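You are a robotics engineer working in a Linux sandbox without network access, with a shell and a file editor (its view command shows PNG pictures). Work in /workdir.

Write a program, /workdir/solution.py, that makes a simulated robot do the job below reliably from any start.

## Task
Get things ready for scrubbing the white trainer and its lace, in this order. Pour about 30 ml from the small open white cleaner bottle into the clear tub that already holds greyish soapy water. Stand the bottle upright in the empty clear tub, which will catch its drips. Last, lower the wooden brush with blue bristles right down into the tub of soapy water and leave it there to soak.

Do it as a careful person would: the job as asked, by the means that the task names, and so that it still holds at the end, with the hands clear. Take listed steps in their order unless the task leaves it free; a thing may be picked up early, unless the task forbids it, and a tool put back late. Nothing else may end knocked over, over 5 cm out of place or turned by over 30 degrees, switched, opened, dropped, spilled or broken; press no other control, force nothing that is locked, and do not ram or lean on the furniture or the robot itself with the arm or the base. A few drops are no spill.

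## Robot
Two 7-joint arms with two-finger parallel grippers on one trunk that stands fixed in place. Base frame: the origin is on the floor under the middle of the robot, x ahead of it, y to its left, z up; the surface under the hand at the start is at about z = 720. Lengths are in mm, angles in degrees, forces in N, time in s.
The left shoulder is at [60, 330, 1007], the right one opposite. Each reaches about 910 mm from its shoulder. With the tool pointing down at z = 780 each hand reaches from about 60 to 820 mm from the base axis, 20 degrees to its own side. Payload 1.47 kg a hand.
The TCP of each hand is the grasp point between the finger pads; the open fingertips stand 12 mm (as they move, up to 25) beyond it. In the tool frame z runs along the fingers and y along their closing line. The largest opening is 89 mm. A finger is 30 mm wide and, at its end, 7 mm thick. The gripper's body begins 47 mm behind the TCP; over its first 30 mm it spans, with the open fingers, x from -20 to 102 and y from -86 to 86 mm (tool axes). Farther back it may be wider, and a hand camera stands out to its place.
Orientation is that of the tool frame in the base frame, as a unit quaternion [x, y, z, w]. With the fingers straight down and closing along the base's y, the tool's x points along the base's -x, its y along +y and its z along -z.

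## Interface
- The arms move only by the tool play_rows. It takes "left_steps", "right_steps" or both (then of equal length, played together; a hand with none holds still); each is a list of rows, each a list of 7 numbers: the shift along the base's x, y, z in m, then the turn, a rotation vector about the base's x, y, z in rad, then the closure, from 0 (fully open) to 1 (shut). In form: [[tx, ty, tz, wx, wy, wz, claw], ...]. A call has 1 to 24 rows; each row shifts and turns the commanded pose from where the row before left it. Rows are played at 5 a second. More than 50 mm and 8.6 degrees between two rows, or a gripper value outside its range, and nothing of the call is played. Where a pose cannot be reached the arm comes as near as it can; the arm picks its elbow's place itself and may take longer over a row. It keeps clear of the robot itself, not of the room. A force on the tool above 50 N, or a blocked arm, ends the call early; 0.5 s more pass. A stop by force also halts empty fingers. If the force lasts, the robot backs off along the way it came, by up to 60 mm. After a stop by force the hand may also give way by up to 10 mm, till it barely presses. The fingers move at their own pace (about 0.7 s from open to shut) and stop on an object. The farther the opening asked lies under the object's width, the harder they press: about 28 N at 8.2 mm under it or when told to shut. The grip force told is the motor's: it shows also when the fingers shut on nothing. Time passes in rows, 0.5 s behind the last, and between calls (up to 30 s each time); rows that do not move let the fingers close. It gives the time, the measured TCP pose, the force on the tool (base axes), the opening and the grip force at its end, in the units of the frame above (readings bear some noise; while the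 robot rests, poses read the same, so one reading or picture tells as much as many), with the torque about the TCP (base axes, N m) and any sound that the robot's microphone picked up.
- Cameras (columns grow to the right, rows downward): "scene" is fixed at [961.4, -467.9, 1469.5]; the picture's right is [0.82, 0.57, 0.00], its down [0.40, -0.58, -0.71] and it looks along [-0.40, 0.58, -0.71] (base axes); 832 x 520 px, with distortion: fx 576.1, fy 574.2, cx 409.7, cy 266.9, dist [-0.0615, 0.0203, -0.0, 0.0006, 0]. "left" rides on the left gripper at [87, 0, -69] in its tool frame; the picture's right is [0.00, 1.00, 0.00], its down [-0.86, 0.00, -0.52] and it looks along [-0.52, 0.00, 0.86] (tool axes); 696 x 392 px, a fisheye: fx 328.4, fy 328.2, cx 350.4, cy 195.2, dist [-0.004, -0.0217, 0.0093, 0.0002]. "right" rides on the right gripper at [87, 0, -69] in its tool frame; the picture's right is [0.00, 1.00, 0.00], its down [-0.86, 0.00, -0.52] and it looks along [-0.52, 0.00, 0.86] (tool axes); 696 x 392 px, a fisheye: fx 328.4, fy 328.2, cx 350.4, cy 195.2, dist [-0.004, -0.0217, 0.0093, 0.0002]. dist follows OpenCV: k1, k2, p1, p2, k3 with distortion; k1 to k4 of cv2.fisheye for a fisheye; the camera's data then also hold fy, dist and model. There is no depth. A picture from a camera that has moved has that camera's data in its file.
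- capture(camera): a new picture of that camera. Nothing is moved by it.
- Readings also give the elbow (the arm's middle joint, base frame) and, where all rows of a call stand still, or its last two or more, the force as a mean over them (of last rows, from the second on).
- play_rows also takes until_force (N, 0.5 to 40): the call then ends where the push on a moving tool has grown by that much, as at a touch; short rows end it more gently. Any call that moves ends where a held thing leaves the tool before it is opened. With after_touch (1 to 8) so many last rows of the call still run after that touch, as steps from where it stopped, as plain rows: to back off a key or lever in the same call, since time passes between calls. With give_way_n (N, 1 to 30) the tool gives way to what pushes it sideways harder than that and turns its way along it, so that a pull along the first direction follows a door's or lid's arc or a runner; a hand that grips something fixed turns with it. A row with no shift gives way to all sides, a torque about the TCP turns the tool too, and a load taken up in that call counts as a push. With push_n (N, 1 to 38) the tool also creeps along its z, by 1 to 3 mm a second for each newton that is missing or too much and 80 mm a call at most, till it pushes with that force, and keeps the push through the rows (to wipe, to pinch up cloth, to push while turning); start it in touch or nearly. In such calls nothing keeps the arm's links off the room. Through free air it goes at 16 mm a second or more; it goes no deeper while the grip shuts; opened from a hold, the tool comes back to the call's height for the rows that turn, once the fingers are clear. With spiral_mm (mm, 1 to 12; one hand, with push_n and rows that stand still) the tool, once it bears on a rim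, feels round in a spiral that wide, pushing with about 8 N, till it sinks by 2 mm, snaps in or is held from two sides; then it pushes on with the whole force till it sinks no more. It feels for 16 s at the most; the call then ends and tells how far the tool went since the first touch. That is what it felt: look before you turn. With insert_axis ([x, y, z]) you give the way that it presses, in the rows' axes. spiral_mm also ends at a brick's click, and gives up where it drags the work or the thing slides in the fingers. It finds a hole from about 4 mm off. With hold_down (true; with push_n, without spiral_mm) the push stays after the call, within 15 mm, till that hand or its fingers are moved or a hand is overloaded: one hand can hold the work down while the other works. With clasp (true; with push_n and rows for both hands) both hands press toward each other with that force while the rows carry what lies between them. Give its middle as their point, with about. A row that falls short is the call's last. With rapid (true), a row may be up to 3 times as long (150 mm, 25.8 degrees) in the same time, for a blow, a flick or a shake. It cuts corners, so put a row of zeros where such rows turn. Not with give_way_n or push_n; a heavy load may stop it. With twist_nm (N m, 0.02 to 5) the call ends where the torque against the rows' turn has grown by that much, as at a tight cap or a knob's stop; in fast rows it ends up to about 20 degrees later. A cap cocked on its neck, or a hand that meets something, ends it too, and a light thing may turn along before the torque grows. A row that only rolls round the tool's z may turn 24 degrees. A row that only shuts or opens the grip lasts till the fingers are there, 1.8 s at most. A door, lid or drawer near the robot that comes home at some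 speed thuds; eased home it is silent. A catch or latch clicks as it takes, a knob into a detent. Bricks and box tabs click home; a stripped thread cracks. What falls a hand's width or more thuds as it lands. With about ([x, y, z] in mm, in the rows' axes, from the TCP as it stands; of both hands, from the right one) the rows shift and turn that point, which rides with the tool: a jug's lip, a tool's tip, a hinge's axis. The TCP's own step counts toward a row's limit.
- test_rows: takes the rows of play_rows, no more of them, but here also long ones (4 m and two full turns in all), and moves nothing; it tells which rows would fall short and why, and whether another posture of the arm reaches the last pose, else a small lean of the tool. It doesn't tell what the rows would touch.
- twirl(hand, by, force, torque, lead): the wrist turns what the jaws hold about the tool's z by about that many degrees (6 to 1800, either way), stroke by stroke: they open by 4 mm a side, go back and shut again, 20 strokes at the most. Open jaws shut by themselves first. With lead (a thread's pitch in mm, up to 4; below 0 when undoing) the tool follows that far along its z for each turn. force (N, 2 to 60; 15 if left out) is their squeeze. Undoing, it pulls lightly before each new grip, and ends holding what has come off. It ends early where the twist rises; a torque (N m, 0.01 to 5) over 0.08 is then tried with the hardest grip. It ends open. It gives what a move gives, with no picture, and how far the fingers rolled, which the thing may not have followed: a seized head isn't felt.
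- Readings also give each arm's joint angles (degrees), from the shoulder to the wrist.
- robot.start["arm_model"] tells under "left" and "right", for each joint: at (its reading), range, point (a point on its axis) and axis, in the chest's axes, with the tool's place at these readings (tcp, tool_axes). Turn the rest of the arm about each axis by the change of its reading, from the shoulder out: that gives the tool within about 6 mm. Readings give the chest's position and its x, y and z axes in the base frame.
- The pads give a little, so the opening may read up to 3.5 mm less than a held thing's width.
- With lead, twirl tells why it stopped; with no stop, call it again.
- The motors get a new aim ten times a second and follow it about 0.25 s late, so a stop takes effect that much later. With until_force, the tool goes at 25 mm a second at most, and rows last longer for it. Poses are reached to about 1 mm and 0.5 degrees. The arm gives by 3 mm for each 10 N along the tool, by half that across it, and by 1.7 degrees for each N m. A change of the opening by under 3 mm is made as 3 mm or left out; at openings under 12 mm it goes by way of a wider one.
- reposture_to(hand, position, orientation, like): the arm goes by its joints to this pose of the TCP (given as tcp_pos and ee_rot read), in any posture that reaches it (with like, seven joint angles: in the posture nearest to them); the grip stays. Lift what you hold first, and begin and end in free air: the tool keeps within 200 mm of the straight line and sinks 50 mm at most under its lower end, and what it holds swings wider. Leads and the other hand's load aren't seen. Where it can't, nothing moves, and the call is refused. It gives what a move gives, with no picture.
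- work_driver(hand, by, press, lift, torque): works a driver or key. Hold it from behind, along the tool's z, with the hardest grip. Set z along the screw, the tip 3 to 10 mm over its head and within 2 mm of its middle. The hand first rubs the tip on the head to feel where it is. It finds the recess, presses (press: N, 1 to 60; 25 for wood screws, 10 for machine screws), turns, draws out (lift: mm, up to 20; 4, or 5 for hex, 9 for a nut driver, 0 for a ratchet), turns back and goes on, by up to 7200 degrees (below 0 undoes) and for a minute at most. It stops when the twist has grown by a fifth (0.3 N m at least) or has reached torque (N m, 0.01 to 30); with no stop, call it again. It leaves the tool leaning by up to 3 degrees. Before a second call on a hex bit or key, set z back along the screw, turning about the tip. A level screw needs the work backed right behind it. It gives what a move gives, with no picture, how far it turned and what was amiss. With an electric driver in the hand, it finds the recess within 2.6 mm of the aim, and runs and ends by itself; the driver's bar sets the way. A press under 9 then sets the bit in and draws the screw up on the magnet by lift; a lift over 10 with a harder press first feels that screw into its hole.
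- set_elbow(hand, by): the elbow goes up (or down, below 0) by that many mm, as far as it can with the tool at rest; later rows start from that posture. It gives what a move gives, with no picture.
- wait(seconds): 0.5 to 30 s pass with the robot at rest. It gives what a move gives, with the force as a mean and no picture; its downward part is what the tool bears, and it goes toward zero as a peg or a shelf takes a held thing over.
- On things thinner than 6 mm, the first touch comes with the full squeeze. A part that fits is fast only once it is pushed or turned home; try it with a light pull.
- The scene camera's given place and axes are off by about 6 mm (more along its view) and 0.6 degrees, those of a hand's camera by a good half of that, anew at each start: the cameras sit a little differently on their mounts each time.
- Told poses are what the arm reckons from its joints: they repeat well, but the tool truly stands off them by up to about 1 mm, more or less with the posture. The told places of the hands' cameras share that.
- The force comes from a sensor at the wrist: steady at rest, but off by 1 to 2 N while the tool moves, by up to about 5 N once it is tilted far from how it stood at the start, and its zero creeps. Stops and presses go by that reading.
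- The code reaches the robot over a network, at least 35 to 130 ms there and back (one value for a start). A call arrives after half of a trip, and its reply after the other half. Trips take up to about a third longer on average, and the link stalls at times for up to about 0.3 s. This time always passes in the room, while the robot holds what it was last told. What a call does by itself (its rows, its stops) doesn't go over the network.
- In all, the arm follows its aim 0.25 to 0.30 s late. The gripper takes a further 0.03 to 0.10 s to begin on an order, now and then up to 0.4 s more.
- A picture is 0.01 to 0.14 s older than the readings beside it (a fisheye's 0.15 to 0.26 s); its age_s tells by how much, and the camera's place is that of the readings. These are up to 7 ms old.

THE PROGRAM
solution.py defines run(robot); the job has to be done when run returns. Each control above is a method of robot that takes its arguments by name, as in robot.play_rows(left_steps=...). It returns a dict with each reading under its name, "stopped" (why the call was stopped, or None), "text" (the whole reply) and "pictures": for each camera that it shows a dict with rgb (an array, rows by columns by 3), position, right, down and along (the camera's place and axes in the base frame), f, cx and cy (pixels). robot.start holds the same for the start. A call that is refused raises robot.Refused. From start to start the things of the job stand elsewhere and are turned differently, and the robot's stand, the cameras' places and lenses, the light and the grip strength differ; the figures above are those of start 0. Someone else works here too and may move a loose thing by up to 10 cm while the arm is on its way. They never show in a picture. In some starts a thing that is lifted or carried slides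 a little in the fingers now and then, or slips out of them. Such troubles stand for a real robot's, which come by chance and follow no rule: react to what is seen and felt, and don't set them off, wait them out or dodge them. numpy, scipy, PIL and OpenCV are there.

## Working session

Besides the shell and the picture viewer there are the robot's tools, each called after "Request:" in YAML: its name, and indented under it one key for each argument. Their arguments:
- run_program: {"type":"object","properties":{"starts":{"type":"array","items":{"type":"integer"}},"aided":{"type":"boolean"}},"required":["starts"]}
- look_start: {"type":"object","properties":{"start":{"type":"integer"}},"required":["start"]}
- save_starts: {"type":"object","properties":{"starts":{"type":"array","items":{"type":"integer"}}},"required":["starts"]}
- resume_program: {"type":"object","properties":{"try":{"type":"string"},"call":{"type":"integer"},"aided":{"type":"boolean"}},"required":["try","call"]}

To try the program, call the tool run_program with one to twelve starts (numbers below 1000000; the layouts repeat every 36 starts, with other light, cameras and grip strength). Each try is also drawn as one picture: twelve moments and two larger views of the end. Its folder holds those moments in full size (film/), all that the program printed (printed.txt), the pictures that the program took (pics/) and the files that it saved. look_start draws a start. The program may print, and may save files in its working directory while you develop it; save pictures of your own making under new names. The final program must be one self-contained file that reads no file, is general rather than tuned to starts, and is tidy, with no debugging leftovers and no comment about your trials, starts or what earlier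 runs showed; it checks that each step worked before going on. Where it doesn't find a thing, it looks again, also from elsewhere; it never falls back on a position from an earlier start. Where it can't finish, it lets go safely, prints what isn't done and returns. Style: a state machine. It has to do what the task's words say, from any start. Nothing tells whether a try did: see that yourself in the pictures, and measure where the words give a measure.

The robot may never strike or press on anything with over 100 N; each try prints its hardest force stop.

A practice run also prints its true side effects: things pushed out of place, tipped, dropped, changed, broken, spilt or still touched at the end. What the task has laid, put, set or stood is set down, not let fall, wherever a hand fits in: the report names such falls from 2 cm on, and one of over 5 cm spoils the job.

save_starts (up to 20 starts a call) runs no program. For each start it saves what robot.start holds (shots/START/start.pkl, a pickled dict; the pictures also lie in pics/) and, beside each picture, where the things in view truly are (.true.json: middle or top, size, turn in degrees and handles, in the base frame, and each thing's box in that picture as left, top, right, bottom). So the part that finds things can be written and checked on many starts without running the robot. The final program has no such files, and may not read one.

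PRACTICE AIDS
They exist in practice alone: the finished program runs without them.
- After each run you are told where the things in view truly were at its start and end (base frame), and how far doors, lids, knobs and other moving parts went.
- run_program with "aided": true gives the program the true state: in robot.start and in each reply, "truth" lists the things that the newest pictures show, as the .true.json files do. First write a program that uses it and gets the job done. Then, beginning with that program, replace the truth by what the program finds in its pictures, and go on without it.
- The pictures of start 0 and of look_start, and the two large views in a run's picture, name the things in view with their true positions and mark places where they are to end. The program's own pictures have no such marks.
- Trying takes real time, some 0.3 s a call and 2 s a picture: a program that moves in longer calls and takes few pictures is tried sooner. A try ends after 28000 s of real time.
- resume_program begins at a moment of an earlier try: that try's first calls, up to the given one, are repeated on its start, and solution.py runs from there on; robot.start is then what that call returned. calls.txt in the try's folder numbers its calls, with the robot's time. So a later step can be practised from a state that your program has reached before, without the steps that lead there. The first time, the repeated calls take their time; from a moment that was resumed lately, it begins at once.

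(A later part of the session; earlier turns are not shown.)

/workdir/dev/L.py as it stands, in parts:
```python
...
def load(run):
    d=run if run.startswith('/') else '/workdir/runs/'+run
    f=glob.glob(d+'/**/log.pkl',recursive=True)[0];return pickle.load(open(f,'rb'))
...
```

View /workdir/runs/016_start55/film.png

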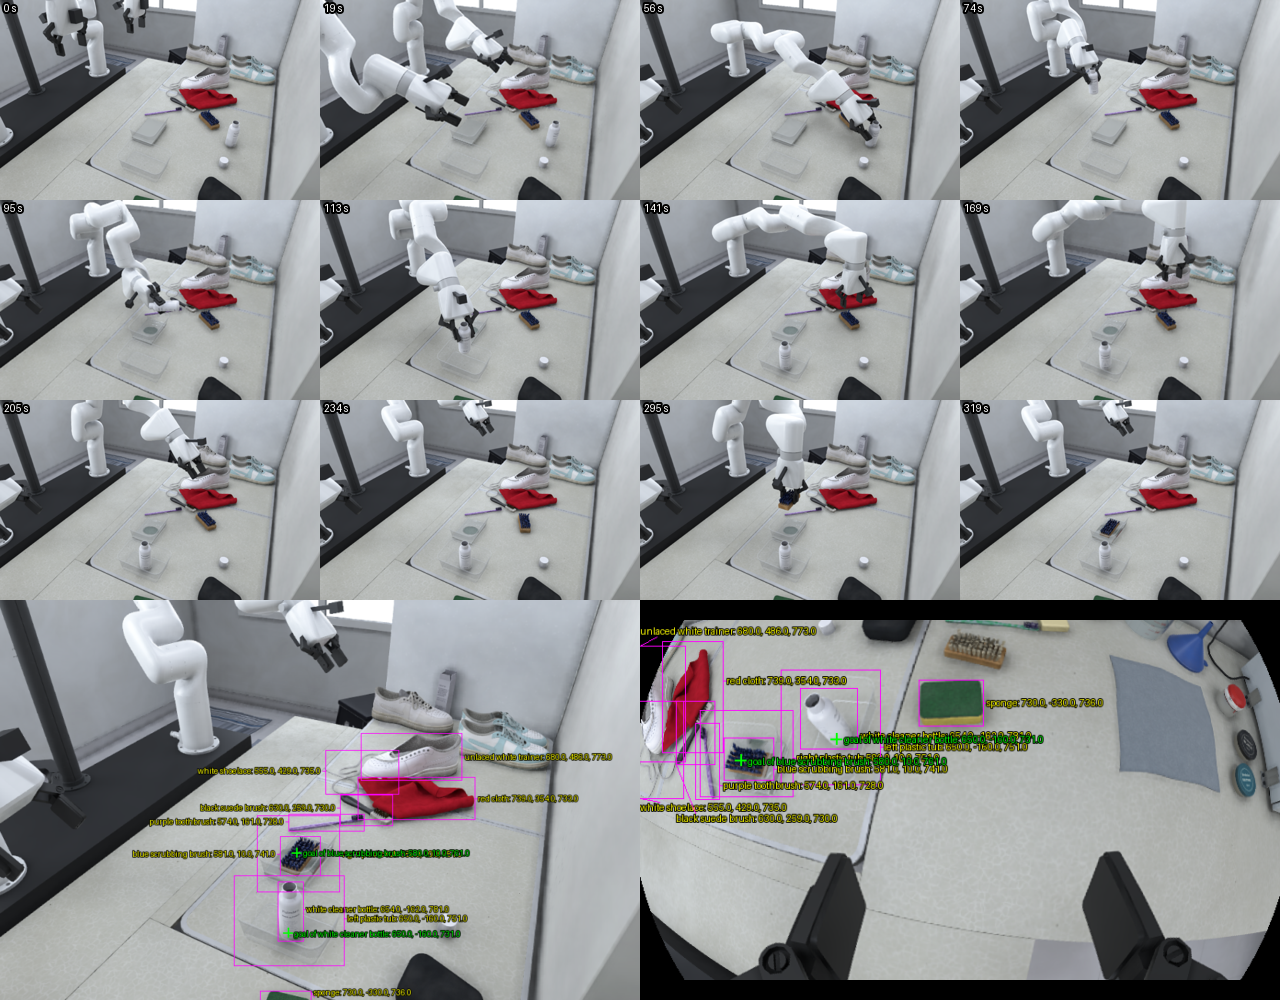

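```bash
cd /workdir/dev; cat > t_slip.py <<'E'
from L import *
for d in sorted(glob.glob('/workdir/runs/'+sys.argv[1])):
    log,mv,_=load(d)
    for a,b in zip(mv,mv[1:]):
        for h in('left','right'):
            w0,w1=a[2][h+'_grip_width'],b[2][h+'_grip_width']
            if a[2][h+'_grasp_force']>5 and w0>15 and w1<w0-6:
                print(d[-7:],b[1][-3:],'t',b[2]['t'],'w',w0,w1,'from',np.round(a[2][h+'_tcp_pos']),'to',np.round(b[2][h+'_tcp_pos']),'F',a[2][h+'_grasp_force'],(b[2]['stopped'] or '')[:50],[l for l in b[2]['text'].split('\n') if 'thud' in l][:1])
E
python t_slip.py '01[356]_*'
```

```text
start39 ['rise_to', 'move', 'play'] t 119.8 w 45.1 0.0 from [827.  95. 758.] to [827.  95. 807.] F 28.1 stopped in row 5 (left hand): the held thing left  []
start51 ['rise_to', 'move', 'play'] t 60.3 w 39.7 8.4 from [912. 140. 793.] to [912. 140. 864.] F 23.3 stopped in row 7 (left hand): the held thing left  []
start53 ['rise_to', 'move', 'play'] t 61.1 w 38.7 0.0 from [ 773. -108.  792.] to [ 773. -110.  867.] F 27.5 stopped in row 7 (right hand): the held thing left []
start53 ['rise_to', 'move', 'play'] t 205.9 w 43.9 33.3 from [699. 161. 751.] to [700. 161. 801.] F 28.1 stopped in row 5 (left hand): the held thing left  []
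start53 ['rise_to', 'move', 'play'] t 268.7 w 43.9 3.1 from [694. 164. 750.] to [694. 163. 800.] F 28.0 stopped in row 5 (left hand): the held thing left  []
start55 ['rise_to', 'move', 'play'] t 154.9 w 44.0 12.6 from [785. 184. 801.] to [785. 184. 890.] F 26.8 stopped in row 4 (left hand): the held thing left  []
```

Request:
run_program:
  starts: [56,57,58,59,60,61,62]
  aided: true

```text
start 56: the program ran to its end; ended at 210 s after 123 calls; force stops 0; side effects: none; picture: runs/018_start56/film.png
truly, at the start (base frame, mm): white cleaner bottle middle [805.0, -235.0, 777.0], turned -66.0 degrees; right plastic tub middle [582.0, -54.0, 751.0], turned 75.0 degrees; left plastic tub middle [650.0, -210.0, 751.0], turned -90.0 degrees; blue scrubbing brush middle [772.0, 51.0, 737.0], turned -8.0 degrees; purple toothbrush middle [574.0, 111.0, 728.0], turned 40.0 degrees; black suede brush middle [630.0, 209.0, 730.0], turned -20.0 degrees
truly, at the end (base frame, mm): white cleaner bottle middle [649.0, -208.0, 781.0], turned -61.0 degrees; right plastic tub middle [582.0, -54.0, 751.0], turned 75.0 degrees; left plastic tub middle [650.0, -210.0, 751.0], turned -90.0 degrees; blue scrubbing brush middle [585.0, -55.0, 741.0], turned -14.0 degrees; white shoelace middle [555.0, 379.0, 735.0]; unlaced white trainer middle [680.0, 436.0, 773.0], turned -138.0 degrees; sponge middle [730.0, -380.0, 736.0]; black suede brush middle [630.0, 209.0, 730.0], turned -20.0 degrees; red cloth middle [739.0, 304.0, 733.0], its own corners [[571.0, 309.0, 743.0], [752.0, 294.0, 725.0], [830.0, 387.0, 723.0], [788.0, 313.0, 773.0]], 45% lying open; purple toothbrush middle [574.0, 111.0, 728.0], turned 40.0 degrees
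truly, parts that move: spray bottle trigger turns from 0 (shut) to 20 (open) degrees: -0 at the start, -0 to -0 on the way, -0 at the end; small spray bottle trigger turns from 0 (shut) to 20 (open) degrees: -0 at the start, -0 to -0 on the way, -0 at the end
Done: about 30 ml poured, the bottle stands in the empty tub, the brush soaks.
[56.3, 54.6] [(None, 55.5), (None, 55.5), (92.6, 25.0), (92.6, 27.6)]

start 57: the program ran to its end; ended at 183 s after 109 calls; force stops 0; side effects: none; picture: runs/018_start57/film.png
truly, at the start (base frame, mm): white cleaner bottle middle [758.0, -9.0, 777.0], turned -81.0 degrees; right plastic tub middle [617.0, 0.0, 751.0], turned 1.0 degrees; left plastic tub middle [650.0, -160.0, 751.0], turned -90.0 degrees; blue scrubbing brush middle [771.0, 91.0, 737.0], turned -170.0 degrees; purple toothbrush middle [574.0, 161.0, 728.0], turned 40.0 degrees; black suede brush middle [630.0, 259.0, 730.0], turned -20.0 degrees; white shoelace middle [555.0, 429.0, 735.0]
truly, at the end (base frame, mm): white cleaner bottle middle [649.0, -156.0, 781.0], turned -92.0 degrees; right plastic tub middle [617.0, 0.0, 751.0], turned 1.0 degrees; left plastic tub middle [650.0, -160.0, 751.0], turned -90.0 degrees; blue scrubbing brush middle [618.0, 1.0, 741.0], turned 92.0 degrees; white shoelace middle [555.0, 429.0, 735.0]; unlaced white trainer middle [680.0, 486.0, 773.0], turned -138.0 degrees; black suede brush middle [630.0, 259.0, 730.0], turned -20.0 degrees; sponge middle [730.0, -330.0, 736.0]; purple toothbrush middle [574.0, 161.0, 728.0], turned 40.0 degrees; red cloth middle [739.0, 354.0, 733.0], its own corners [[571.0, 359.0, 743.0], [752.0, 344.0, 725.0], [831.0, 437.0, 723.0], [788.0, 363.0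, 773.0]], 45% lying open
truly, parts that move: spray bottle trigger turns from 0 (shut) to 20 (open) degrees: -0 at the start, -0 to -0 on the way, -0 at the end
Done: about 30 ml poured, the bottle stands in the empty tub, the brush soaks.
[48.8, 46.4] [(None, 47.6), (95.5, 17.6), (95.5, 17.6)]

start 58: the program ran to its end; ended at 238 s after 136 calls; force stops 0; side effects: none; picture: runs/018_start58/film.png
truly, at the start (base frame, mm): white cleaner bottle middle [807.0, -87.0, 777.0], turned -172.0 degrees; right plastic tub middle [630.0, 10.0, 751.0], turned 0.0 degrees; left plastic tub middle [662.0, -169.0, 751.0], turned 87.0 degrees; blue scrubbing brush middle [839.0, 153.0, 737.0], turned 111.0 degrees
truly, at the end (base frame, mm): white cleaner bottle middle [663.0, -167.0, 781.0], turned -174.0 degrees; right plastic tub middle [630.0, 10.0, 751.0], turned 0.0 degrees; left plastic tub middle [662.0, -169.0, 751.0], turned 87.0 degrees; blue scrubbing brush middle [631.0, 14.0, 741.0], turned 89.0 degrees; white shoelace middle [605.0, 430.0, 735.0]; unlaced white trainer middle [730.0, 486.0, 773.0], turned -138.0 degrees; black suede brush middle [680.0, 259.0, 730.0], turned -20.0 degrees; purple toothbrush middle [624.0, 162.0, 728.0], turned 40.0 degrees; sponge middle [780.0, -330.0, 736.0]; red cloth middle [789.0, 354.0, 733.0], its own corners [[621.0, 359.0, 743.0], [802.0, 344.0, 725.0], [880.0, 437.0, 723.0], [838.0, 363.0, 773.0]], 45% lying open
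truly, parts that move: spray bottle trigger turns from 0 (shut) to 20 (open) degrees: -0 at the start, -0 to -0 on the way, -0 at the end
take_brush: the hand met something beside the brush
Done: about 31 ml poured, the bottle stands in the empty tub, the brush soaks.
[57.5, 57.1] [(None, 57.3), (92.0, 25.9), (92.0, 25.7)]

start 59: the program ran to its end; ended at 184 s after 108 calls; force stops 0; side effects: none; picture: runs/018_start59/film.png
truly, at the start (base frame, mm): white cleaner bottle middle [858.0, 24.0, 777.0], turned 4.0 degrees; right plastic tub middle [580.0, 10.0, 751.0], turned 0.0 degrees; left plastic tub middle [678.0, -167.0, 751.0], turned -81.0 degrees; blue scrubbing brush middle [804.0, 205.0, 737.0], turned -159.0 degrees; purple toothbrush middle [574.0, 161.0, 728.0], turned 40.0 degrees; black suede brush middle [630.0, 259.0, 730.0], turned -20.0 degrees; white shoelace middle [555.0, 429.0, 735.0]
truly, at the end (base frame, mm): white cleaner bottle middle [680.0, -162.0, 781.0], turned -3.0 degrees; right plastic tub middle [580.0, 10.0, 751.0], turned 0.0 degrees; left plastic tub middle [678.0, -167.0, 751.0], turned -81.0 degrees; blue scrubbing brush middle [584.0, 16.0, 741.0], turned 90.0 degrees; white shoelace middle [555.0, 429.0, 735.0]; unlaced white trainer middle [680.0, 486.0, 773.0], turned -138.0 degrees; black suede brush middle [630.0, 259.0, 730.0], turned -20.0 degrees; sponge middle [730.0, -330.0, 736.0]; purple toothbrush middle [574.0, 161.0, 728.0], turned 40.0 degrees; red cloth middle [739.0, 354.0, 733.0], its own corners [[571.0, 359.0, 743.0], [752.0, 344.0, 725.0], [831.0, 437.0, 723.0], [788.0, 363.0, 773.0]], 45% lying open
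truly, parts that move: spray bottle trigger turns from 0 (shut) to 20 (open) degrees: -0 at the start, -0 to -0 on the way, -0 at the end
Done: about 30 ml poured, the bottle stands in the empty tub, the brush soaks.
[53.5, 49.8] [(None, 51.7), (94.0, 21.7), (94.0, 24.4)]

start 60: the program ran to its end; ended at 172 s after 105 calls; force stops 0; side effects: none; picture: runs/018_start60/film.png
truly, at the start (base frame, mm): white cleaner bottle middle [820.0, -9.0, 777.0], turned 110.0 degrees; right plastic tub middle [580.0, 60.0, 751.0], turned 0.0 degrees; left plastic tub middle [650.0, -110.0, 751.0], turned -90.0 degrees; blue scrubbing brush middle [761.0, 128.0, 737.0], turned 120.0 degrees; purple toothbrush middle [574.0, 211.0, 728.0], turned 40.0 degrees; black suede brush middle [630.0, 309.0, 730.0], turned -20.0 degrees; sponge middle [730.0, -280.0, 736.0]
truly, at the end (base frame, mm): white cleaner bottle middle [652.0, -102.0, 781.0], turned 108.0 degrees; right plastic tub middle [580.0, 60.0, 751.0], turned 0.0 degrees; left plastic tub middle [650.0, -110.0, 751.0], turned -90.0 degrees; blue scrubbing brush middle [577.0, 58.0, 741.0], turned 90.0 degrees; white shoelace middle [555.0, 479.0, 735.0]; black suede brush middle [630.0, 309.0, 730.0], turned -20.0 degrees; purple toothbrush middle [574.0, 211.0, 728.0], turned 40.0 degrees; unlaced white trainer middle [680.0, 536.0, 773.0], turned -138.0 degrees; red cloth middle [739.0, 404.0, 733.0], its own corners [[571.0, 409.0, 743.0], [752.0, 394.0, 725.0], [831.0, 487.0, 723.0], [788.0, 413.0, 773.0]], 45% lying open; sponge middle [730.0, -280.0, 736.0]
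truly, parts that move: spray bottle trigger turns from 0 (shut) to 20 (open) degrees: -0 at the start, -0 to -0 on the way, -0 at the end
Done: about 32 ml poured, the bottle stands in the empty tub, the brush soaks.
[55.4, 53.6] [(None, 54.5), (93.0, 22.4), (93.0, 23.2)]

start 61: the program ran to its end; ended at 251 s after 145 calls; force stops 0; side effects: none; picture: runs/018_start61/film.png
truly, at the start (base frame, mm): white cleaner bottle middle [907.0, 178.0, 777.0], turned 87.0 degrees; right plastic tub middle [580.0, 10.0, 751.0], turned 0.0 degrees; left plastic tub middle [706.0, -175.0, 751.0], turned -6.0 degrees; blue scrubbing brush middle [810.0, 153.0, 737.0], turned 86.0 degrees; purple toothbrush middle [574.0, 161.0, 728.0], turned 40.0 degrees; black suede brush middle [630.0, 259.0, 730.0], turned -20.0 degrees; white shoelace middle [555.0, 429.0, 735.0]
truly, at the end (base frame, mm): white cleaner bottle middle [706.0, -164.0, 781.0], turned 70.0 degrees; right plastic tub middle [580.0, 10.0, 751.0], turned 0.0 degrees; left plastic tub middle [706.0, -175.0, 751.0], turned -6.0 degrees; blue scrubbing brush middle [582.0, 16.0, 741.0], turned 90.0 degrees; white shoelace middle [555.0, 429.0, 735.0]; unlaced white trainer middle [680.0, 486.0, 773.0], turned -138.0 degrees; black suede brush middle [630.0, 259.0, 730.0], turned -20.0 degrees; sponge middle [730.0, -330.0, 736.0]; purple toothbrush middle [574.0, 161.0, 728.0], turned 40.0 degrees; red cloth middle [739.0, 354.0, 733.0], its own corners [[571.0, 359.0, 743.0], [752.0, 344.0, 725.0], [831.0, 437.0, 723.0], [788.0, 363.0, 773.0]], 45% lying open
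truly, parts that move: spray bottle trigger turns from 0 (shut) to 20 (open) degrees: -0 at the start, -0 to -0 on the way, -0 at the end
take_bottle: the bottle has slid too far down
Done: about 32 ml poured, the bottle stands in the empty tub, the brush soaks.
[56.5, 56.4, 56.1] [(None, 56.4), (92.3, 24.8), (92.3, 26.2)]

start 62: the program ran to its end; ended at 428 s after 249 calls; force stops 0; side effects: none; picture: runs/018_start62/film.png
truly, at the start (base frame, mm): white cleaner bottle middle [856.0, 130.0, 777.0], turned -16.0 degrees; right plastic tub middle [630.0, -40.0, 751.0], turned 0.0 degrees; left plastic tub middle [687.0, -228.0, 751.0], turned 109.0 degrees; blue scrubbing brush middle [775.0, 97.0, 737.0], turned 99.0 degrees; purple toothbrush middle [624.0, 112.0, 728.0], turned 40.0 degrees
truly, at the end (base frame, mm): white cleaner bottle middle [685.0, -231.0, 781.0], turned -41.0 degrees; right plastic tub middle [630.0, -40.0, 751.0], turned 0.0 degrees; left plastic tub middle [687.0, -228.0, 751.0], turned 109.0 degrees; blue scrubbing brush middle [632.0, -43.0, 741.0], turned 90.0 degrees; white shoelace middle [605.0, 380.0, 735.0]; unlaced white trainer middle [730.0, 436.0, 773.0], turned -138.0 degrees; black suede brush middle [680.0, 209.0, 730.0], turned -20.0 degrees; sponge middle [780.0, -380.0, 736.0]
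truly, parts that move: spray bottle trigger turns from 0 (shut) to 20 (open) degrees: -0 at the start, -0 to -0 on the way, -0 at the end; small spray bottle trigger turns from 0 (shut) to 20 (open) degrees: -0 at the start, -0 to -0 on the way, -0 at the end
stand_bottle: the left hand fell short of its aim
survey: the two tubs are not both seen
stand_bottle: the left hand fell short of its aim
Done: about 26 ml poured, the bottle stands in the empty tub, the brush soaks.
[46.7, 45.0] [(None, 45.9), (96.2, 19.7), (96.2, 20.6), (96.2, 21.4), (96.2, 21.6), (96.2, 23.1), (96.2, 22.0), (96.2, 21.7), (96.2, 22.6)]
```

```bash
cd /workdir && ls && wc -l src/* && ls runs 2>/dev/null | tail -20
```

```text
build.sh
dev
pics
runs
shots
solution.py
src
start0
view
  293 src/a_base.py
   71 src/b_view.py
  198 src/c0_things.py
   76 src/c_find.py
  509 src/d_job.py
 1147 total
015_start46
015_start47
015_start48
015_start49
016_start50
016_start51
016_start52
016_start53
016_start54
016_start55
017_start36
017_start37
017_start52
018_start56
018_start57
018_start58
018_start59
018_start60
018_start61
018_start62
```

```bash
cd /workdir && cat src/d_job.py
```

```text
# ---------------------------------------------------------------- grips

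BrushGrip = namedtuple("BrushGrip", "position rotation lean offset opening")
TUB_LEAN = 21
# The tilts at which the bottle stops running, and the ml that it then still holds.
STOP_TILTS = np.array([76.0, 88.0, 92.8, 96.0, 100.0, 106.0])
STOP_CONTENTS = np.array([70.0, 38.0, 25.0, 16.3, 7.0, 0.0])


def plan_bottle_grip(arm, bottle, tubs):
    """Pose of a side grip on the standing bottle that is within reach and clear of the tubs."""
    outline = gripper_outline(72)
    best_cost, best = np.inf, None
    for swing, pitch, short in itertools.product(range(-45, 46, 15), (35, 32, 30), range(0, 19, 2)):
        yaw = arm.yaw_to(bottle) + swing
        rotation = facing(yaw, pitch)
        position = at_height(bottle, TABLE + BOTTLE_GRIP_HEIGHT) - short * heading(yaw)
        clearance = min(tub_clearance(tub, position + outline @ rotation.T) for tub in tubs)
        cost = abs(swing) / 30 + (35 - pitch) / 5 + ((short + 2 * (35 - pitch) - 7) / 6) ** 2 + max(0, 10 - clearance) ** 2 / 10
        if cost < best_cost and arm.reaches(position, rotation):
            best_cost, best = cost, (position, rotation)
    if best is None:
        raise Trouble("the bottle is out of reach")
    return best


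def plan_brush_grip(arm, brush, tubs, bottle, bumps):
    """A grip across the lying brush that is clear of the tubs and the bottle, or None.

    A far brush is reached by leaning the hand along it; one that lies crosswise also needs the fingers to come
    down askew, so that it turns into line as they shut. Grips that lean little enough to enter the tub come first.
    After bumps into something beside the brush, the fingers open less and try its two ends in turn.
    """
    yaw = arm.yaw_to(brush.xy)
    crosswise = fold(brush.yaw - yaw)
    sign = np.sign(crosswise)

    def cost(skew, roll, lean, offset, opening):
        return ((skew / 30) ** 2 + (roll / 9) ** 2 + (lean / 40) ** 2 + (offset / 15) ** 2 + 2.5 * (lean > TUB_LEAN)
                + (72 - opening) / 20)

    def clearance(points):
        above = np.maximum(points[:, 2] - TUB_FLOOR - BOTTLE_HEIGHT, 0)
        beside = np.maximum(np.linalg.norm(points[:, :2] - bottle, axis=1) - BOTTLE_RADIUS, 0)
        return min(np.hypot(above, beside).min() - 12, *(tub_clearance(tub, points) for tub in tubs))

    offsets, openings = ([25 if bumps % 2 else -25], [58]) if bumps else ([0, 10, 20, -20], [72, 58])
    choices = sorted(itertools.product(range(0, 36, 5), range(0, 13, 3), range(0, 52, 3), offsets, openings),
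                     key=lambda choice: cost(*choice))
    for least_clearance, (skew, roll, lean, offset, opening) in itertools.product((5, -6), choices):
        grip_yaw = yaw + crosswise - sign * skew
        rotation = turn(heading(grip_yaw), -sign * roll) @ facing(grip_yaw, 90 - lean)
        opening = min(FULL_OPENING, opening + skew)
        position = at_height(brush.xy, TABLE + 32) - offset * heading(yaw + crosswise) - 16 * rotation[:, 2] * (1, 1, 0)
        if not arm.reaches(position, rotation):
            continue
        outline = np.vstack([gripper_outline(width) for width in (44, opening)]) @ rotation.T
        position[2] = TABLE + 6 - outline[:, 2].min()
        if arm.reaches(position, rotation) and clearance(position + outline) > least_clearance:
            return BrushGrip(position, rotation, lean, offset, opening)
    return None


class HeldBottle:
    """The bottle in an arm's fingers, in the tool frame, kept up to date from the hand's pictures."""

    def __init__(self, arm, mouth):
        self.arm = arm
        self.axis = arm.rotation.T @ UP
        self.mouth = arm.rotation.T @ (mouth - arm.position)
        self.gauged_mouth = None

    @property
    def pitch(self):
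        """The tool's dip that holds the bottle upright."""
        return np.degrees(np.arcsin(-self.axis[2]))

    @property
    def tilt(self):
        return np.degrees(np.arccos(np.clip(self.arm.rotation[2] @ self.axis, -1, 1)))

    def outline(self):
        return np.vstack([ring(self.mouth - depth * self.axis, self.axis, radius, 12)
                          for depth, radius in ((0, 12), (26, BOTTLE_RADIUS), (BOTTLE_HEIGHT, BOTTLE_RADIUS))])

    def spheres(self):
        return [(self.arm.position + self.arm.rotation @ (self.mouth - depth * self.axis), BOTTLE_RADIUS + 2)
                for depth in range(15, 115, 15)]

    def follow(self, view):
        """Find the mouth in the hand's picture, and tell how far it has slid since the bottle was last gauged."""
        position, rotation = self.arm.position, self.arm.rotation
        mouth = find_mouth(view, position + rotation @ self.mouth, rotation @ self.axis)
        if mouth is None:
            raise Trouble("the bottle's mouth is not seen in the hand")
        self.mouth = rotation.T @ (mouth - position)
        if self.mouth @ self.axis < 26:
            raise Trouble("the bottle has slid too far down")
        return 0.0 if self.gauged_mouth is None else np.linalg.norm(self.mouth - self.gauged_mouth)

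    def gauge(self, view):
        """Ml in the upright bottle, or None; also takes up how it has pivoted between the fingers."""
        slide = self.follow(view)
        position, rotation = self.arm.position, self.arm.rotation
        contents, axis = look_into_bottle(view, position + rotation @ self.mouth, rotation @ self.axis, rotation[:, 1],
                                          min(2 + 2 * slide, 20))
        self.axis, self.gauged_mouth = rotation.T @ axis, self.mouth
        return contents

    def standing_pose(self, xy, base):
        """Pose that holds the bottle upright with its foot at a place."""
        rotation = facing(self.arm.yaw_to(xy), self.pitch)
        return at_height(xy, base + BOTTLE_HEIGHT) - rotation @ self.mouth, rotation

    def pouring_pose(self, xy, tilt):
        """Pose that tilts the bottle with its lip over a place, hand and bottle just clear of the tub's rim.

        It tips nearly sideways, so that a pivot between the fingers hardly changes its tilt.
        """
        rotation = turn(heading(90 - self.arm.side * 80), tilt) @ facing(0, self.pitch)
        rotation = turn(UP, self.arm.yaw_to(xy) - bearing(rotation[:, 2])) @ rotation
        axis = rotation @ self.axis
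        lip = rotation @ self.mouth - MOUTH_RADIUS * (UP - axis[2] * axis)
        lowest = (np.vstack([self.outline(), gripper_outline(40)]) @ rotation[2]).min()
        wrist = -247 * rotation[2, 2] - 76
        return at_height(xy - lip[:2], max(TUB_RIM + 12 - lowest, TABLE + 75 - wrist)), rotation


def tilt_that_leaves(contents):
    return np.interp(contents, STOP_CONTENTS[::-1], STOP_TILTS[::-1])


def contents_left_by(tilt):
    return np.interp(tilt, STOP_TILTS, STOP_CONTENTS)


# ---------------------------------------------------------------- the job

class Job:
    """The state machine. Each state is a method that returns the next state, or None at the end."""

    TRAVEL_HEIGHT = TABLE + 240
    CARRY_HEIGHT = TABLE + 205
    MOST_VISITS = 8

    def __init__(self, robot):
        self.link = Link(robot)
        self.arms = [Arm(self.link, name) for name in ("left", "right")]
        self.visits = Counter()
        self.scene_error = np.zeros(3)
        self.bottle = self.brush = self.wet_tub = self.dry_tub = None
        self.held_bottle = self.brush_grip = self.taken_from = None
        self.bumps = []
        self.full_readings = []
        self.last_tilt = None
        self.poured = 0.0
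        self.dosed = self.bottle_stands = self.brush_soaks = False

    def run(self):
        state = self.survey
        while state:
            self.visits[state] += 1
            if self.visits[state] > self.MOST_VISITS:
                state = self.give_up
            try:
                state = state()
            except Trouble as trouble:
                print(f"{state.__name__}: {trouble}")
                state = None if state == self.give_up else self.recover

    def next_step(self):
        if not self.bottle_stands:
            return self.take_bottle
        return self.finish if self.brush_soaks else self.take_brush

    # ---- looking

    def look(self, *cameras):
        """New views of the named cameras, with the robot at rest."""
        self.link.call("wait", seconds=0.5)
        return [self.view(camera) for camera in cameras]

    def view(self, camera):
        spheres = self.held_bottle.spheres() if self.held_bottle else []
        for arm in self.arms:
            links, gripper = arm.spheres()
            spheres += gripper if arm.name == camera else links + gripper
        picture = self.link.robot.capture(camera=camera)["pictures"][camera]
        return View(picture, spheres, self.scene_error if camera == "scene" else 0)

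    def look_here(self):
        return self.look(self.arm.name, "scene")

    def look_over(self, xy, short, height, pitch):
        """Bring the working hand to stand short of a place, and look."""
        arm = self.arm
        yaw = arm.yaw_to(xy)
        rotation = facing(yaw, pitch)
        position = arm.within_reach(at_height(xy, height) - (short - 20) * heading(yaw), rotation) - 20 * heading(yaw)
        if arm.held_width:
            arm.move(position, rotation)
        else:
            arm.rise_to(self.TRAVEL_HEIGHT)
            arm.swing_to(position, rotation)
        return self.look_here()

    def locate_bottle(self, views):
        """Find the bottle near its last place, and tell how far off that was."""
        last, self.bottle = self.bottle, find_bottle(views, Area(self.bottle, SHIFT_RANGE))
        self.bottle_stands = self.dosed and outline_distance(self.dry_tub, WATER_HALF, self.bottle) < -8
        return np.linalg.norm(self.bottle - last)

    def locate_brush(self, views):
        """Find the brush near its last place, and tell how far its ends were off."""
        last, self.brush = self.brush, find_brush(views, Area(self.brush.xy, SHIFT_RANGE))
        self.brush_soaks = outline_distance(self.wet_tub, WATER_HALF, self.brush.xy) < -12
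        return np.hypot(np.linalg.norm(self.brush.xy - last.xy), fold(self.brush.yaw - last.yaw))

    def wet_tub_stayed(self, views):
        last, self.wet_tub = self.wet_tub, follow_tub(views, self.wet_tub, self.dry_tub)
        return self.wet_tub is last

    def dry_tub_stayed(self, views):
        last, self.dry_tub = self.dry_tub, follow_tub(views, self.dry_tub, self.wet_tub)
        return self.dry_tub is last

    def gauge(self, view):
        """Ml in the held bottle. A shallow rest shows no clean level; the last tilt then tells how much it is."""
        contents = self.held_bottle.gauge(view)
        if self.last_tilt:
            return contents or contents_left_by(self.last_tilt)
        if contents:
            self.full_readings.append(contents)
        if not self.full_readings:
            raise Trouble("the cleaner's level is not seen")
        return np.median(self.full_readings)

    # ---- moves that several states share

    def choose_arm(self, *places):
        """Take the arm that is nearest to the farthest of the places, and park the other."""
        self.arm = min(self.arms, key=lambda arm: max(arm.distance_to(xy) - spare for xy, spare in places))
        self.park(*(arm for arm in self.arms if arm is not self.arm))

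    def park(self, *arms):
        for arm in arms:
            position = np.array([470.0, arm.side * 400.0, 1040.0])
            if np.linalg.norm(arm.position - position) > 10:
                arm.rise_to(self.TRAVEL_HEIGHT)
                arm.swing_to(position, facing(-arm.side * 10, 45))

    def bring_bottle_to(self, xy):
        """Carry the bottle upright to where the hand sees a tub; give the views and the ml in the bottle."""
        for _ in range(3):
            pitch = self.held_bottle.pitch
            views = self.look_over(xy, 140, self.CARRY_HEIGHT, pitch)
            contents = self.gauge(views[0])
            if abs(self.held_bottle.pitch - pitch) < 2.5:
                return views, contents
        raise Trouble("the bottle keeps turning in the fingers")

    def tilt_bottle(self, tilt, rate):
        """Go to a tilt by rate degrees a row, with the lip over the soapy tub."""
        bottle = self.held_bottle
        tilts = np.linspace(bottle.tilt, tilt, int(abs(tilt - bottle.tilt) / rate) + 2)[1:]
        poses = [bottle.pouring_pose(self.wet_tub.xy, tilt) for tilt in tilts]
        self.arm.play(poses)
        self.arm.confirm(*poses[-1])

    def choose_brush_grip(self):
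        bumps = sum(np.linalg.norm(xy - self.brush.xy) < 15 for xy in self.bumps)
        return plan_brush_grip(self.arm, self.brush, (self.wet_tub, self.dry_tub), self.bottle, bumps)

    def brush_pose(self, place, base):
        """Pose that holds the gripped brush level at a place."""
        grip = self.brush_grip
        rotation = facing(place.yaw, 90 - grip.lean)
        position = at_height(place.xy, base + grip.position[2] - TABLE)
        return position - grip.offset * heading(place.yaw) - 16 * rotation[:, 2] * (1, 1, 0), rotation

    def let_go(self, opening):
        self.held_bottle = None
        self.arm.open_to(opening)
        self.arm.rise_to(TABLE + 165, step=10)

    def put_back(self):
        """Set what is still in the fingers down where it was taken, and let go."""
        arm = self.arm
        if arm.closure == 1 and arm.opening > 10:
            arm.held_width = None
            position, rotation = self.taken_from
            if self.held_bottle:
                if self.held_bottle.tilt > 25:
                    self.tilt_bottle(0, 4)
                rotation = facing(bearing(rotation[:, 2]), self.held_bottle.pitch)
            if np.linalg.norm(arm.position[:2] - position[:2]) > 25:
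                arm.rise_to(self.CARRY_HEIGHT)
                arm.move(arm.within_reach(at_height(position, self.CARRY_HEIGHT), rotation), rotation)
            arm.lower_onto(position, rotation, np.inf)
        self.let_go(max(arm.opening, 58))

    # ---- states

    def survey(self):
        """Find the four things from both hands, each time from somewhat other places."""
        aside = (0, 70, -70)[(self.visits[self.survey] - 1) % 3]
        views = []
        for arm in self.arms:
            arm.rise_to(self.TRAVEL_HEIGHT)
        self.park(*self.arms)
        views += self.look("left", "right")
        self.scene_error = np.zeros(3)
        scene = self.view("scene")
        for ahead, middle, pitch in ((560, -60, 48), (650, 0, 26)):
            for arm in self.arms:
                arm.swing_to(np.array([ahead, middle + aside + arm.side * 175.0, 980.0]), facing(-arm.side * 16, pitch))
            views += self.look("left", "right")
        self.wet_tub, self.dry_tub = find_tubs(views)
        self.scene_error = camera_error(scene, (self.wet_tub, self.dry_tub))
        self.bottle, self.brush = find_bottle(views, BENCH), find_brush(views, BENCH)
        self.locate_bottle(views)
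        self.locate_brush(views)
        return self.next_step()

    def take_bottle(self):
        """Grip the bottle from the side and lift it."""
        self.choose_arm((self.bottle, 50), (self.wet_tub.xy, 0), (self.dry_tub.xy, 0))
        arm, tubs = self.arm, (self.wet_tub, self.dry_tub)
        arm.open_to(72)
        self.locate_bottle(self.look_over(self.bottle, 70, self.TRAVEL_HEIGHT, 32))
        for _ in range(4):
            position, rotation = plan_bottle_grip(arm, self.bottle, tubs)
            arm.rise_to(position[2] + 85)
            arm.move(position + 85 * UP, rotation)
            if self.locate_bottle(self.look_here()) > 12:
                continue
            position, rotation = plan_bottle_grip(arm, self.bottle, tubs)
            arm.move(position + 70 * UP, rotation)
            if arm.move(position, rotation, step=5, touch=6):
                raise Trouble("the hand met something beside the bottle")
            arm.confirm(position, rotation, 10)
            views = self.look_here()
            mouth = find_mouth(views[0], at_height(self.bottle, TABLE + BOTTLE_HEIGHT), UP)
            if mouth is not None and np.linalg.norm(mouth[:2] - self.bottle) < 10:
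                break
            self.locate_bottle(views)
        else:
            raise Trouble("the bottle does not stay put")
        self.taken_from = arm.position, arm.rotation
        arm.shut_on(34, 44)
        self.held_bottle = HeldBottle(arm, mouth)
        self.gauge(self.look(arm.name)[0])
        arm.rise_to(self.CARRY_HEIGHT, step=12)
        self.held_bottle.follow(self.look(arm.name)[0])
        return self.stand_bottle if self.dosed else self.pour

    def pour(self):
        """Gauge the bottle; while the dose is short, tilt it just so far that the missing part runs out."""
        bottle = self.held_bottle
        views, contents = self.bring_bottle_to(self.wet_tub.xy)
        self.poured = np.median(self.full_readings) - contents
        missing = DOSE_ML - self.poured
        if missing < 5 or contents < 3:
            self.dosed = True
            return self.stand_bottle
        if not self.wet_tub_stayed(views):
            return self.pour
        held_back = contents - contents_left_by(self.last_tilt) if self.last_tilt else 0.0
        tilt = tilt_that_leaves(contents - missing - held_back / 2)
        self.arm.move(*bottle.pouring_pose(self.wet_tub.xy, 0))
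        self.tilt_bottle(tilt_that_leaves(contents) - 18, 4)
        views, tub = self.look_here(), self.wet_tub
        if bottle.follow(views[0]) < 3 and follow_tub(views, tub, self.dry_tub) is tub:
            self.last_tilt = tilt
            self.tilt_bottle(tilt, 1.5)
            self.link.call("wait", seconds=6)
        self.tilt_bottle(0, 4)
        return self.pour

    def stand_bottle(self):
        """Set the bottle down in the middle of the empty tub and let go."""
        arm, bottle = self.arm, self.held_bottle
        views, _ = self.bring_bottle_to(self.dry_tub.xy)
        if not self.dry_tub_stayed(views):
            return self.stand_bottle
        hover = bottle.standing_pose(self.dry_tub.xy, TUB_RIM + 25)
        arm.move(*hover)
        arm.confirm(*hover)
        views = self.look_here()
        ready = bottle.follow(views[0]) < 3 and self.dry_tub_stayed(views)
        if not (ready and arm.lower_onto(*bottle.standing_pose(self.dry_tub.xy, TUB_FLOOR), 15)):
            arm.rise_to(self.CARRY_HEIGHT)
            return self.stand_bottle
        self.bottle = self.dry_tub.xy
        self.let_go(58)
        views = self.look_here()
        self.dry_tub_stayed(views)
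        self.locate_bottle(views)
        if not self.bottle_stands:
            raise Trouble("the bottle does not stand in the empty tub")
        return self.next_step()

    def take_brush(self):
        """Grip the brush across its back and lift it."""
        self.choose_arm((self.brush.xy, 0), (self.wet_tub.xy, 0))
        arm = self.arm
        self.locate_brush(self.look_over(self.brush.xy, 70, self.TRAVEL_HEIGHT, 45))
        for _ in range(4):
            grip = self.choose_brush_grip()
            if grip is None:
                return self.drag_brush
            arm.open_to(grip.opening)
            hover = arm.within_reach(grip.position + 85 * UP, grip.rotation)
            arm.move(hover, grip.rotation)
            if self.locate_brush(self.look_here()) > 14:
                continue
            grip = self.choose_brush_grip() or grip
            arm.open_to(grip.opening)
            arm.move(arm.within_reach(grip.position + 45 * UP, grip.rotation), grip.rotation, step=15)
            if arm.move(grip.position, grip.rotation, step=4, touch=6) and arm.position[2] > grip.position[2] + 6:
                self.bumps.append(self.brush.xy)
                raise Trouble("the hand met something beside the brush")
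            arm.confirm(grip.position, grip.rotation, 10)
            if self.locate_brush(self.look_here()) < 12:
                break
            arm.rise_to(hover[2])
        else:
            raise Trouble("the brush does not stay put")
        self.taken_from, self.brush_grip = (arm.position, arm.rotation), grip
        arm.shut_on(30, 50)
        arm.rise_to(arm.position[2] + 50, step=10)
        return self.soak_brush if grip.lean <= TUB_LEAN else self.fetch_brush

    def drag_brush(self):
        """Press the shut fingertips on a brush that lies too far off to grip, and draw it nearer."""
        arm = self.arm
        yaw = arm.yaw_to(self.brush.xy)
        rotation = facing(yaw, 35)
        fingertip = rotation @ (-15, 0, fingertip_reach(0))
        position = arm.within_reach(at_height(self.brush.xy, TABLE + BRUSH_HEIGHT) - fingertip, rotation)
        if outline_distance(self.brush, BRUSH_HALF, position + fingertip) > -4:
            raise Trouble("the brush is out of reach")
        arm.open_to(0.0)
        arm.move(arm.within_reach(position + 40 * UP, rotation), rotation)
        if arm.move(position - 16 * UP, rotation, step=3, touch=3):
            pull = -70 * heading(yaw)
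            arm.move(arm.position + pull - 2 * UP, step=6)
            self.brush = Place(self.brush.xy + pull[:2], self.brush.yaw)
        arm.rise_to(TABLE + 130, step=15)
        return self.take_brush

    def fetch_brush(self):
        """Lay a far brush down nearer and in line with the arm, where it can be gripped more steeply."""
        arm = self.arm
        yaw = arm.yaw_to(self.brush.xy)
        spot = Place(self.brush.xy - max(0, arm.distance_to(self.brush.xy) - 775) * heading(yaw)[:2], yaw)
        position, rotation = self.brush_pose(spot, TABLE)
        arm.move(position + 45 * UP, rotation, step=15)
        if not arm.lower_onto(position, rotation, 30):
            raise Trouble("the brush does not come to rest on the table")
        self.brush = spot
        self.let_go(70)
        return self.take_brush

    def soak_brush(self):
        """Lower the brush to the floor of the soapy tub and let go."""
        arm = self.arm
        arm.rise_to(TABLE + 170)
        yaw = arm.yaw_to(self.wet_tub.xy)
        place = Place(self.wet_tub.xy, yaw + fold(self.wet_tub.yaw - yaw))
        for height in (TUB_RIM + 90, TUB_RIM + 25):
            hover = self.brush_pose(place, height)
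            arm.move(*hover)
            arm.confirm(*hover)
            if not self.wet_tub_stayed(self.look_here()):
                return self.soak_brush
        if not arm.lower_onto(*self.brush_pose(place, TUB_FLOOR), 30):
            return self.soak_brush
        self.brush = place
        self.let_go(arm.opening + 8)
        views = self.look_here()
        self.wet_tub_stayed(views)
        self.locate_brush(views)
        if not self.brush_soaks:
            raise Trouble("the brush does not lie in the soapy tub")
        return self.next_step()

    def finish(self):
        self.park(*self.arms)
        print(f"Done: about {self.poured:.0f} ml poured, the bottle stands in the empty tub, the brush soaks.")

    def recover(self):
        """Put back whatever is still in the fingers, and look at everything anew."""
        self.put_back()
        return self.survey

    def give_up(self):
        steps = {"pouring the cleaner": self.dosed, "standing the bottle in the empty tub": self.bottle_stands,
                 "putting the brush in the soapy water": self.brush_soaks}
        print("Not done:", "; ".join(step for step, done in steps.items() if not done) or "moving the hands clear")
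        self.put_back()
        self.park(*self.arms)


def run(robot):
    Job(robot).run()
```

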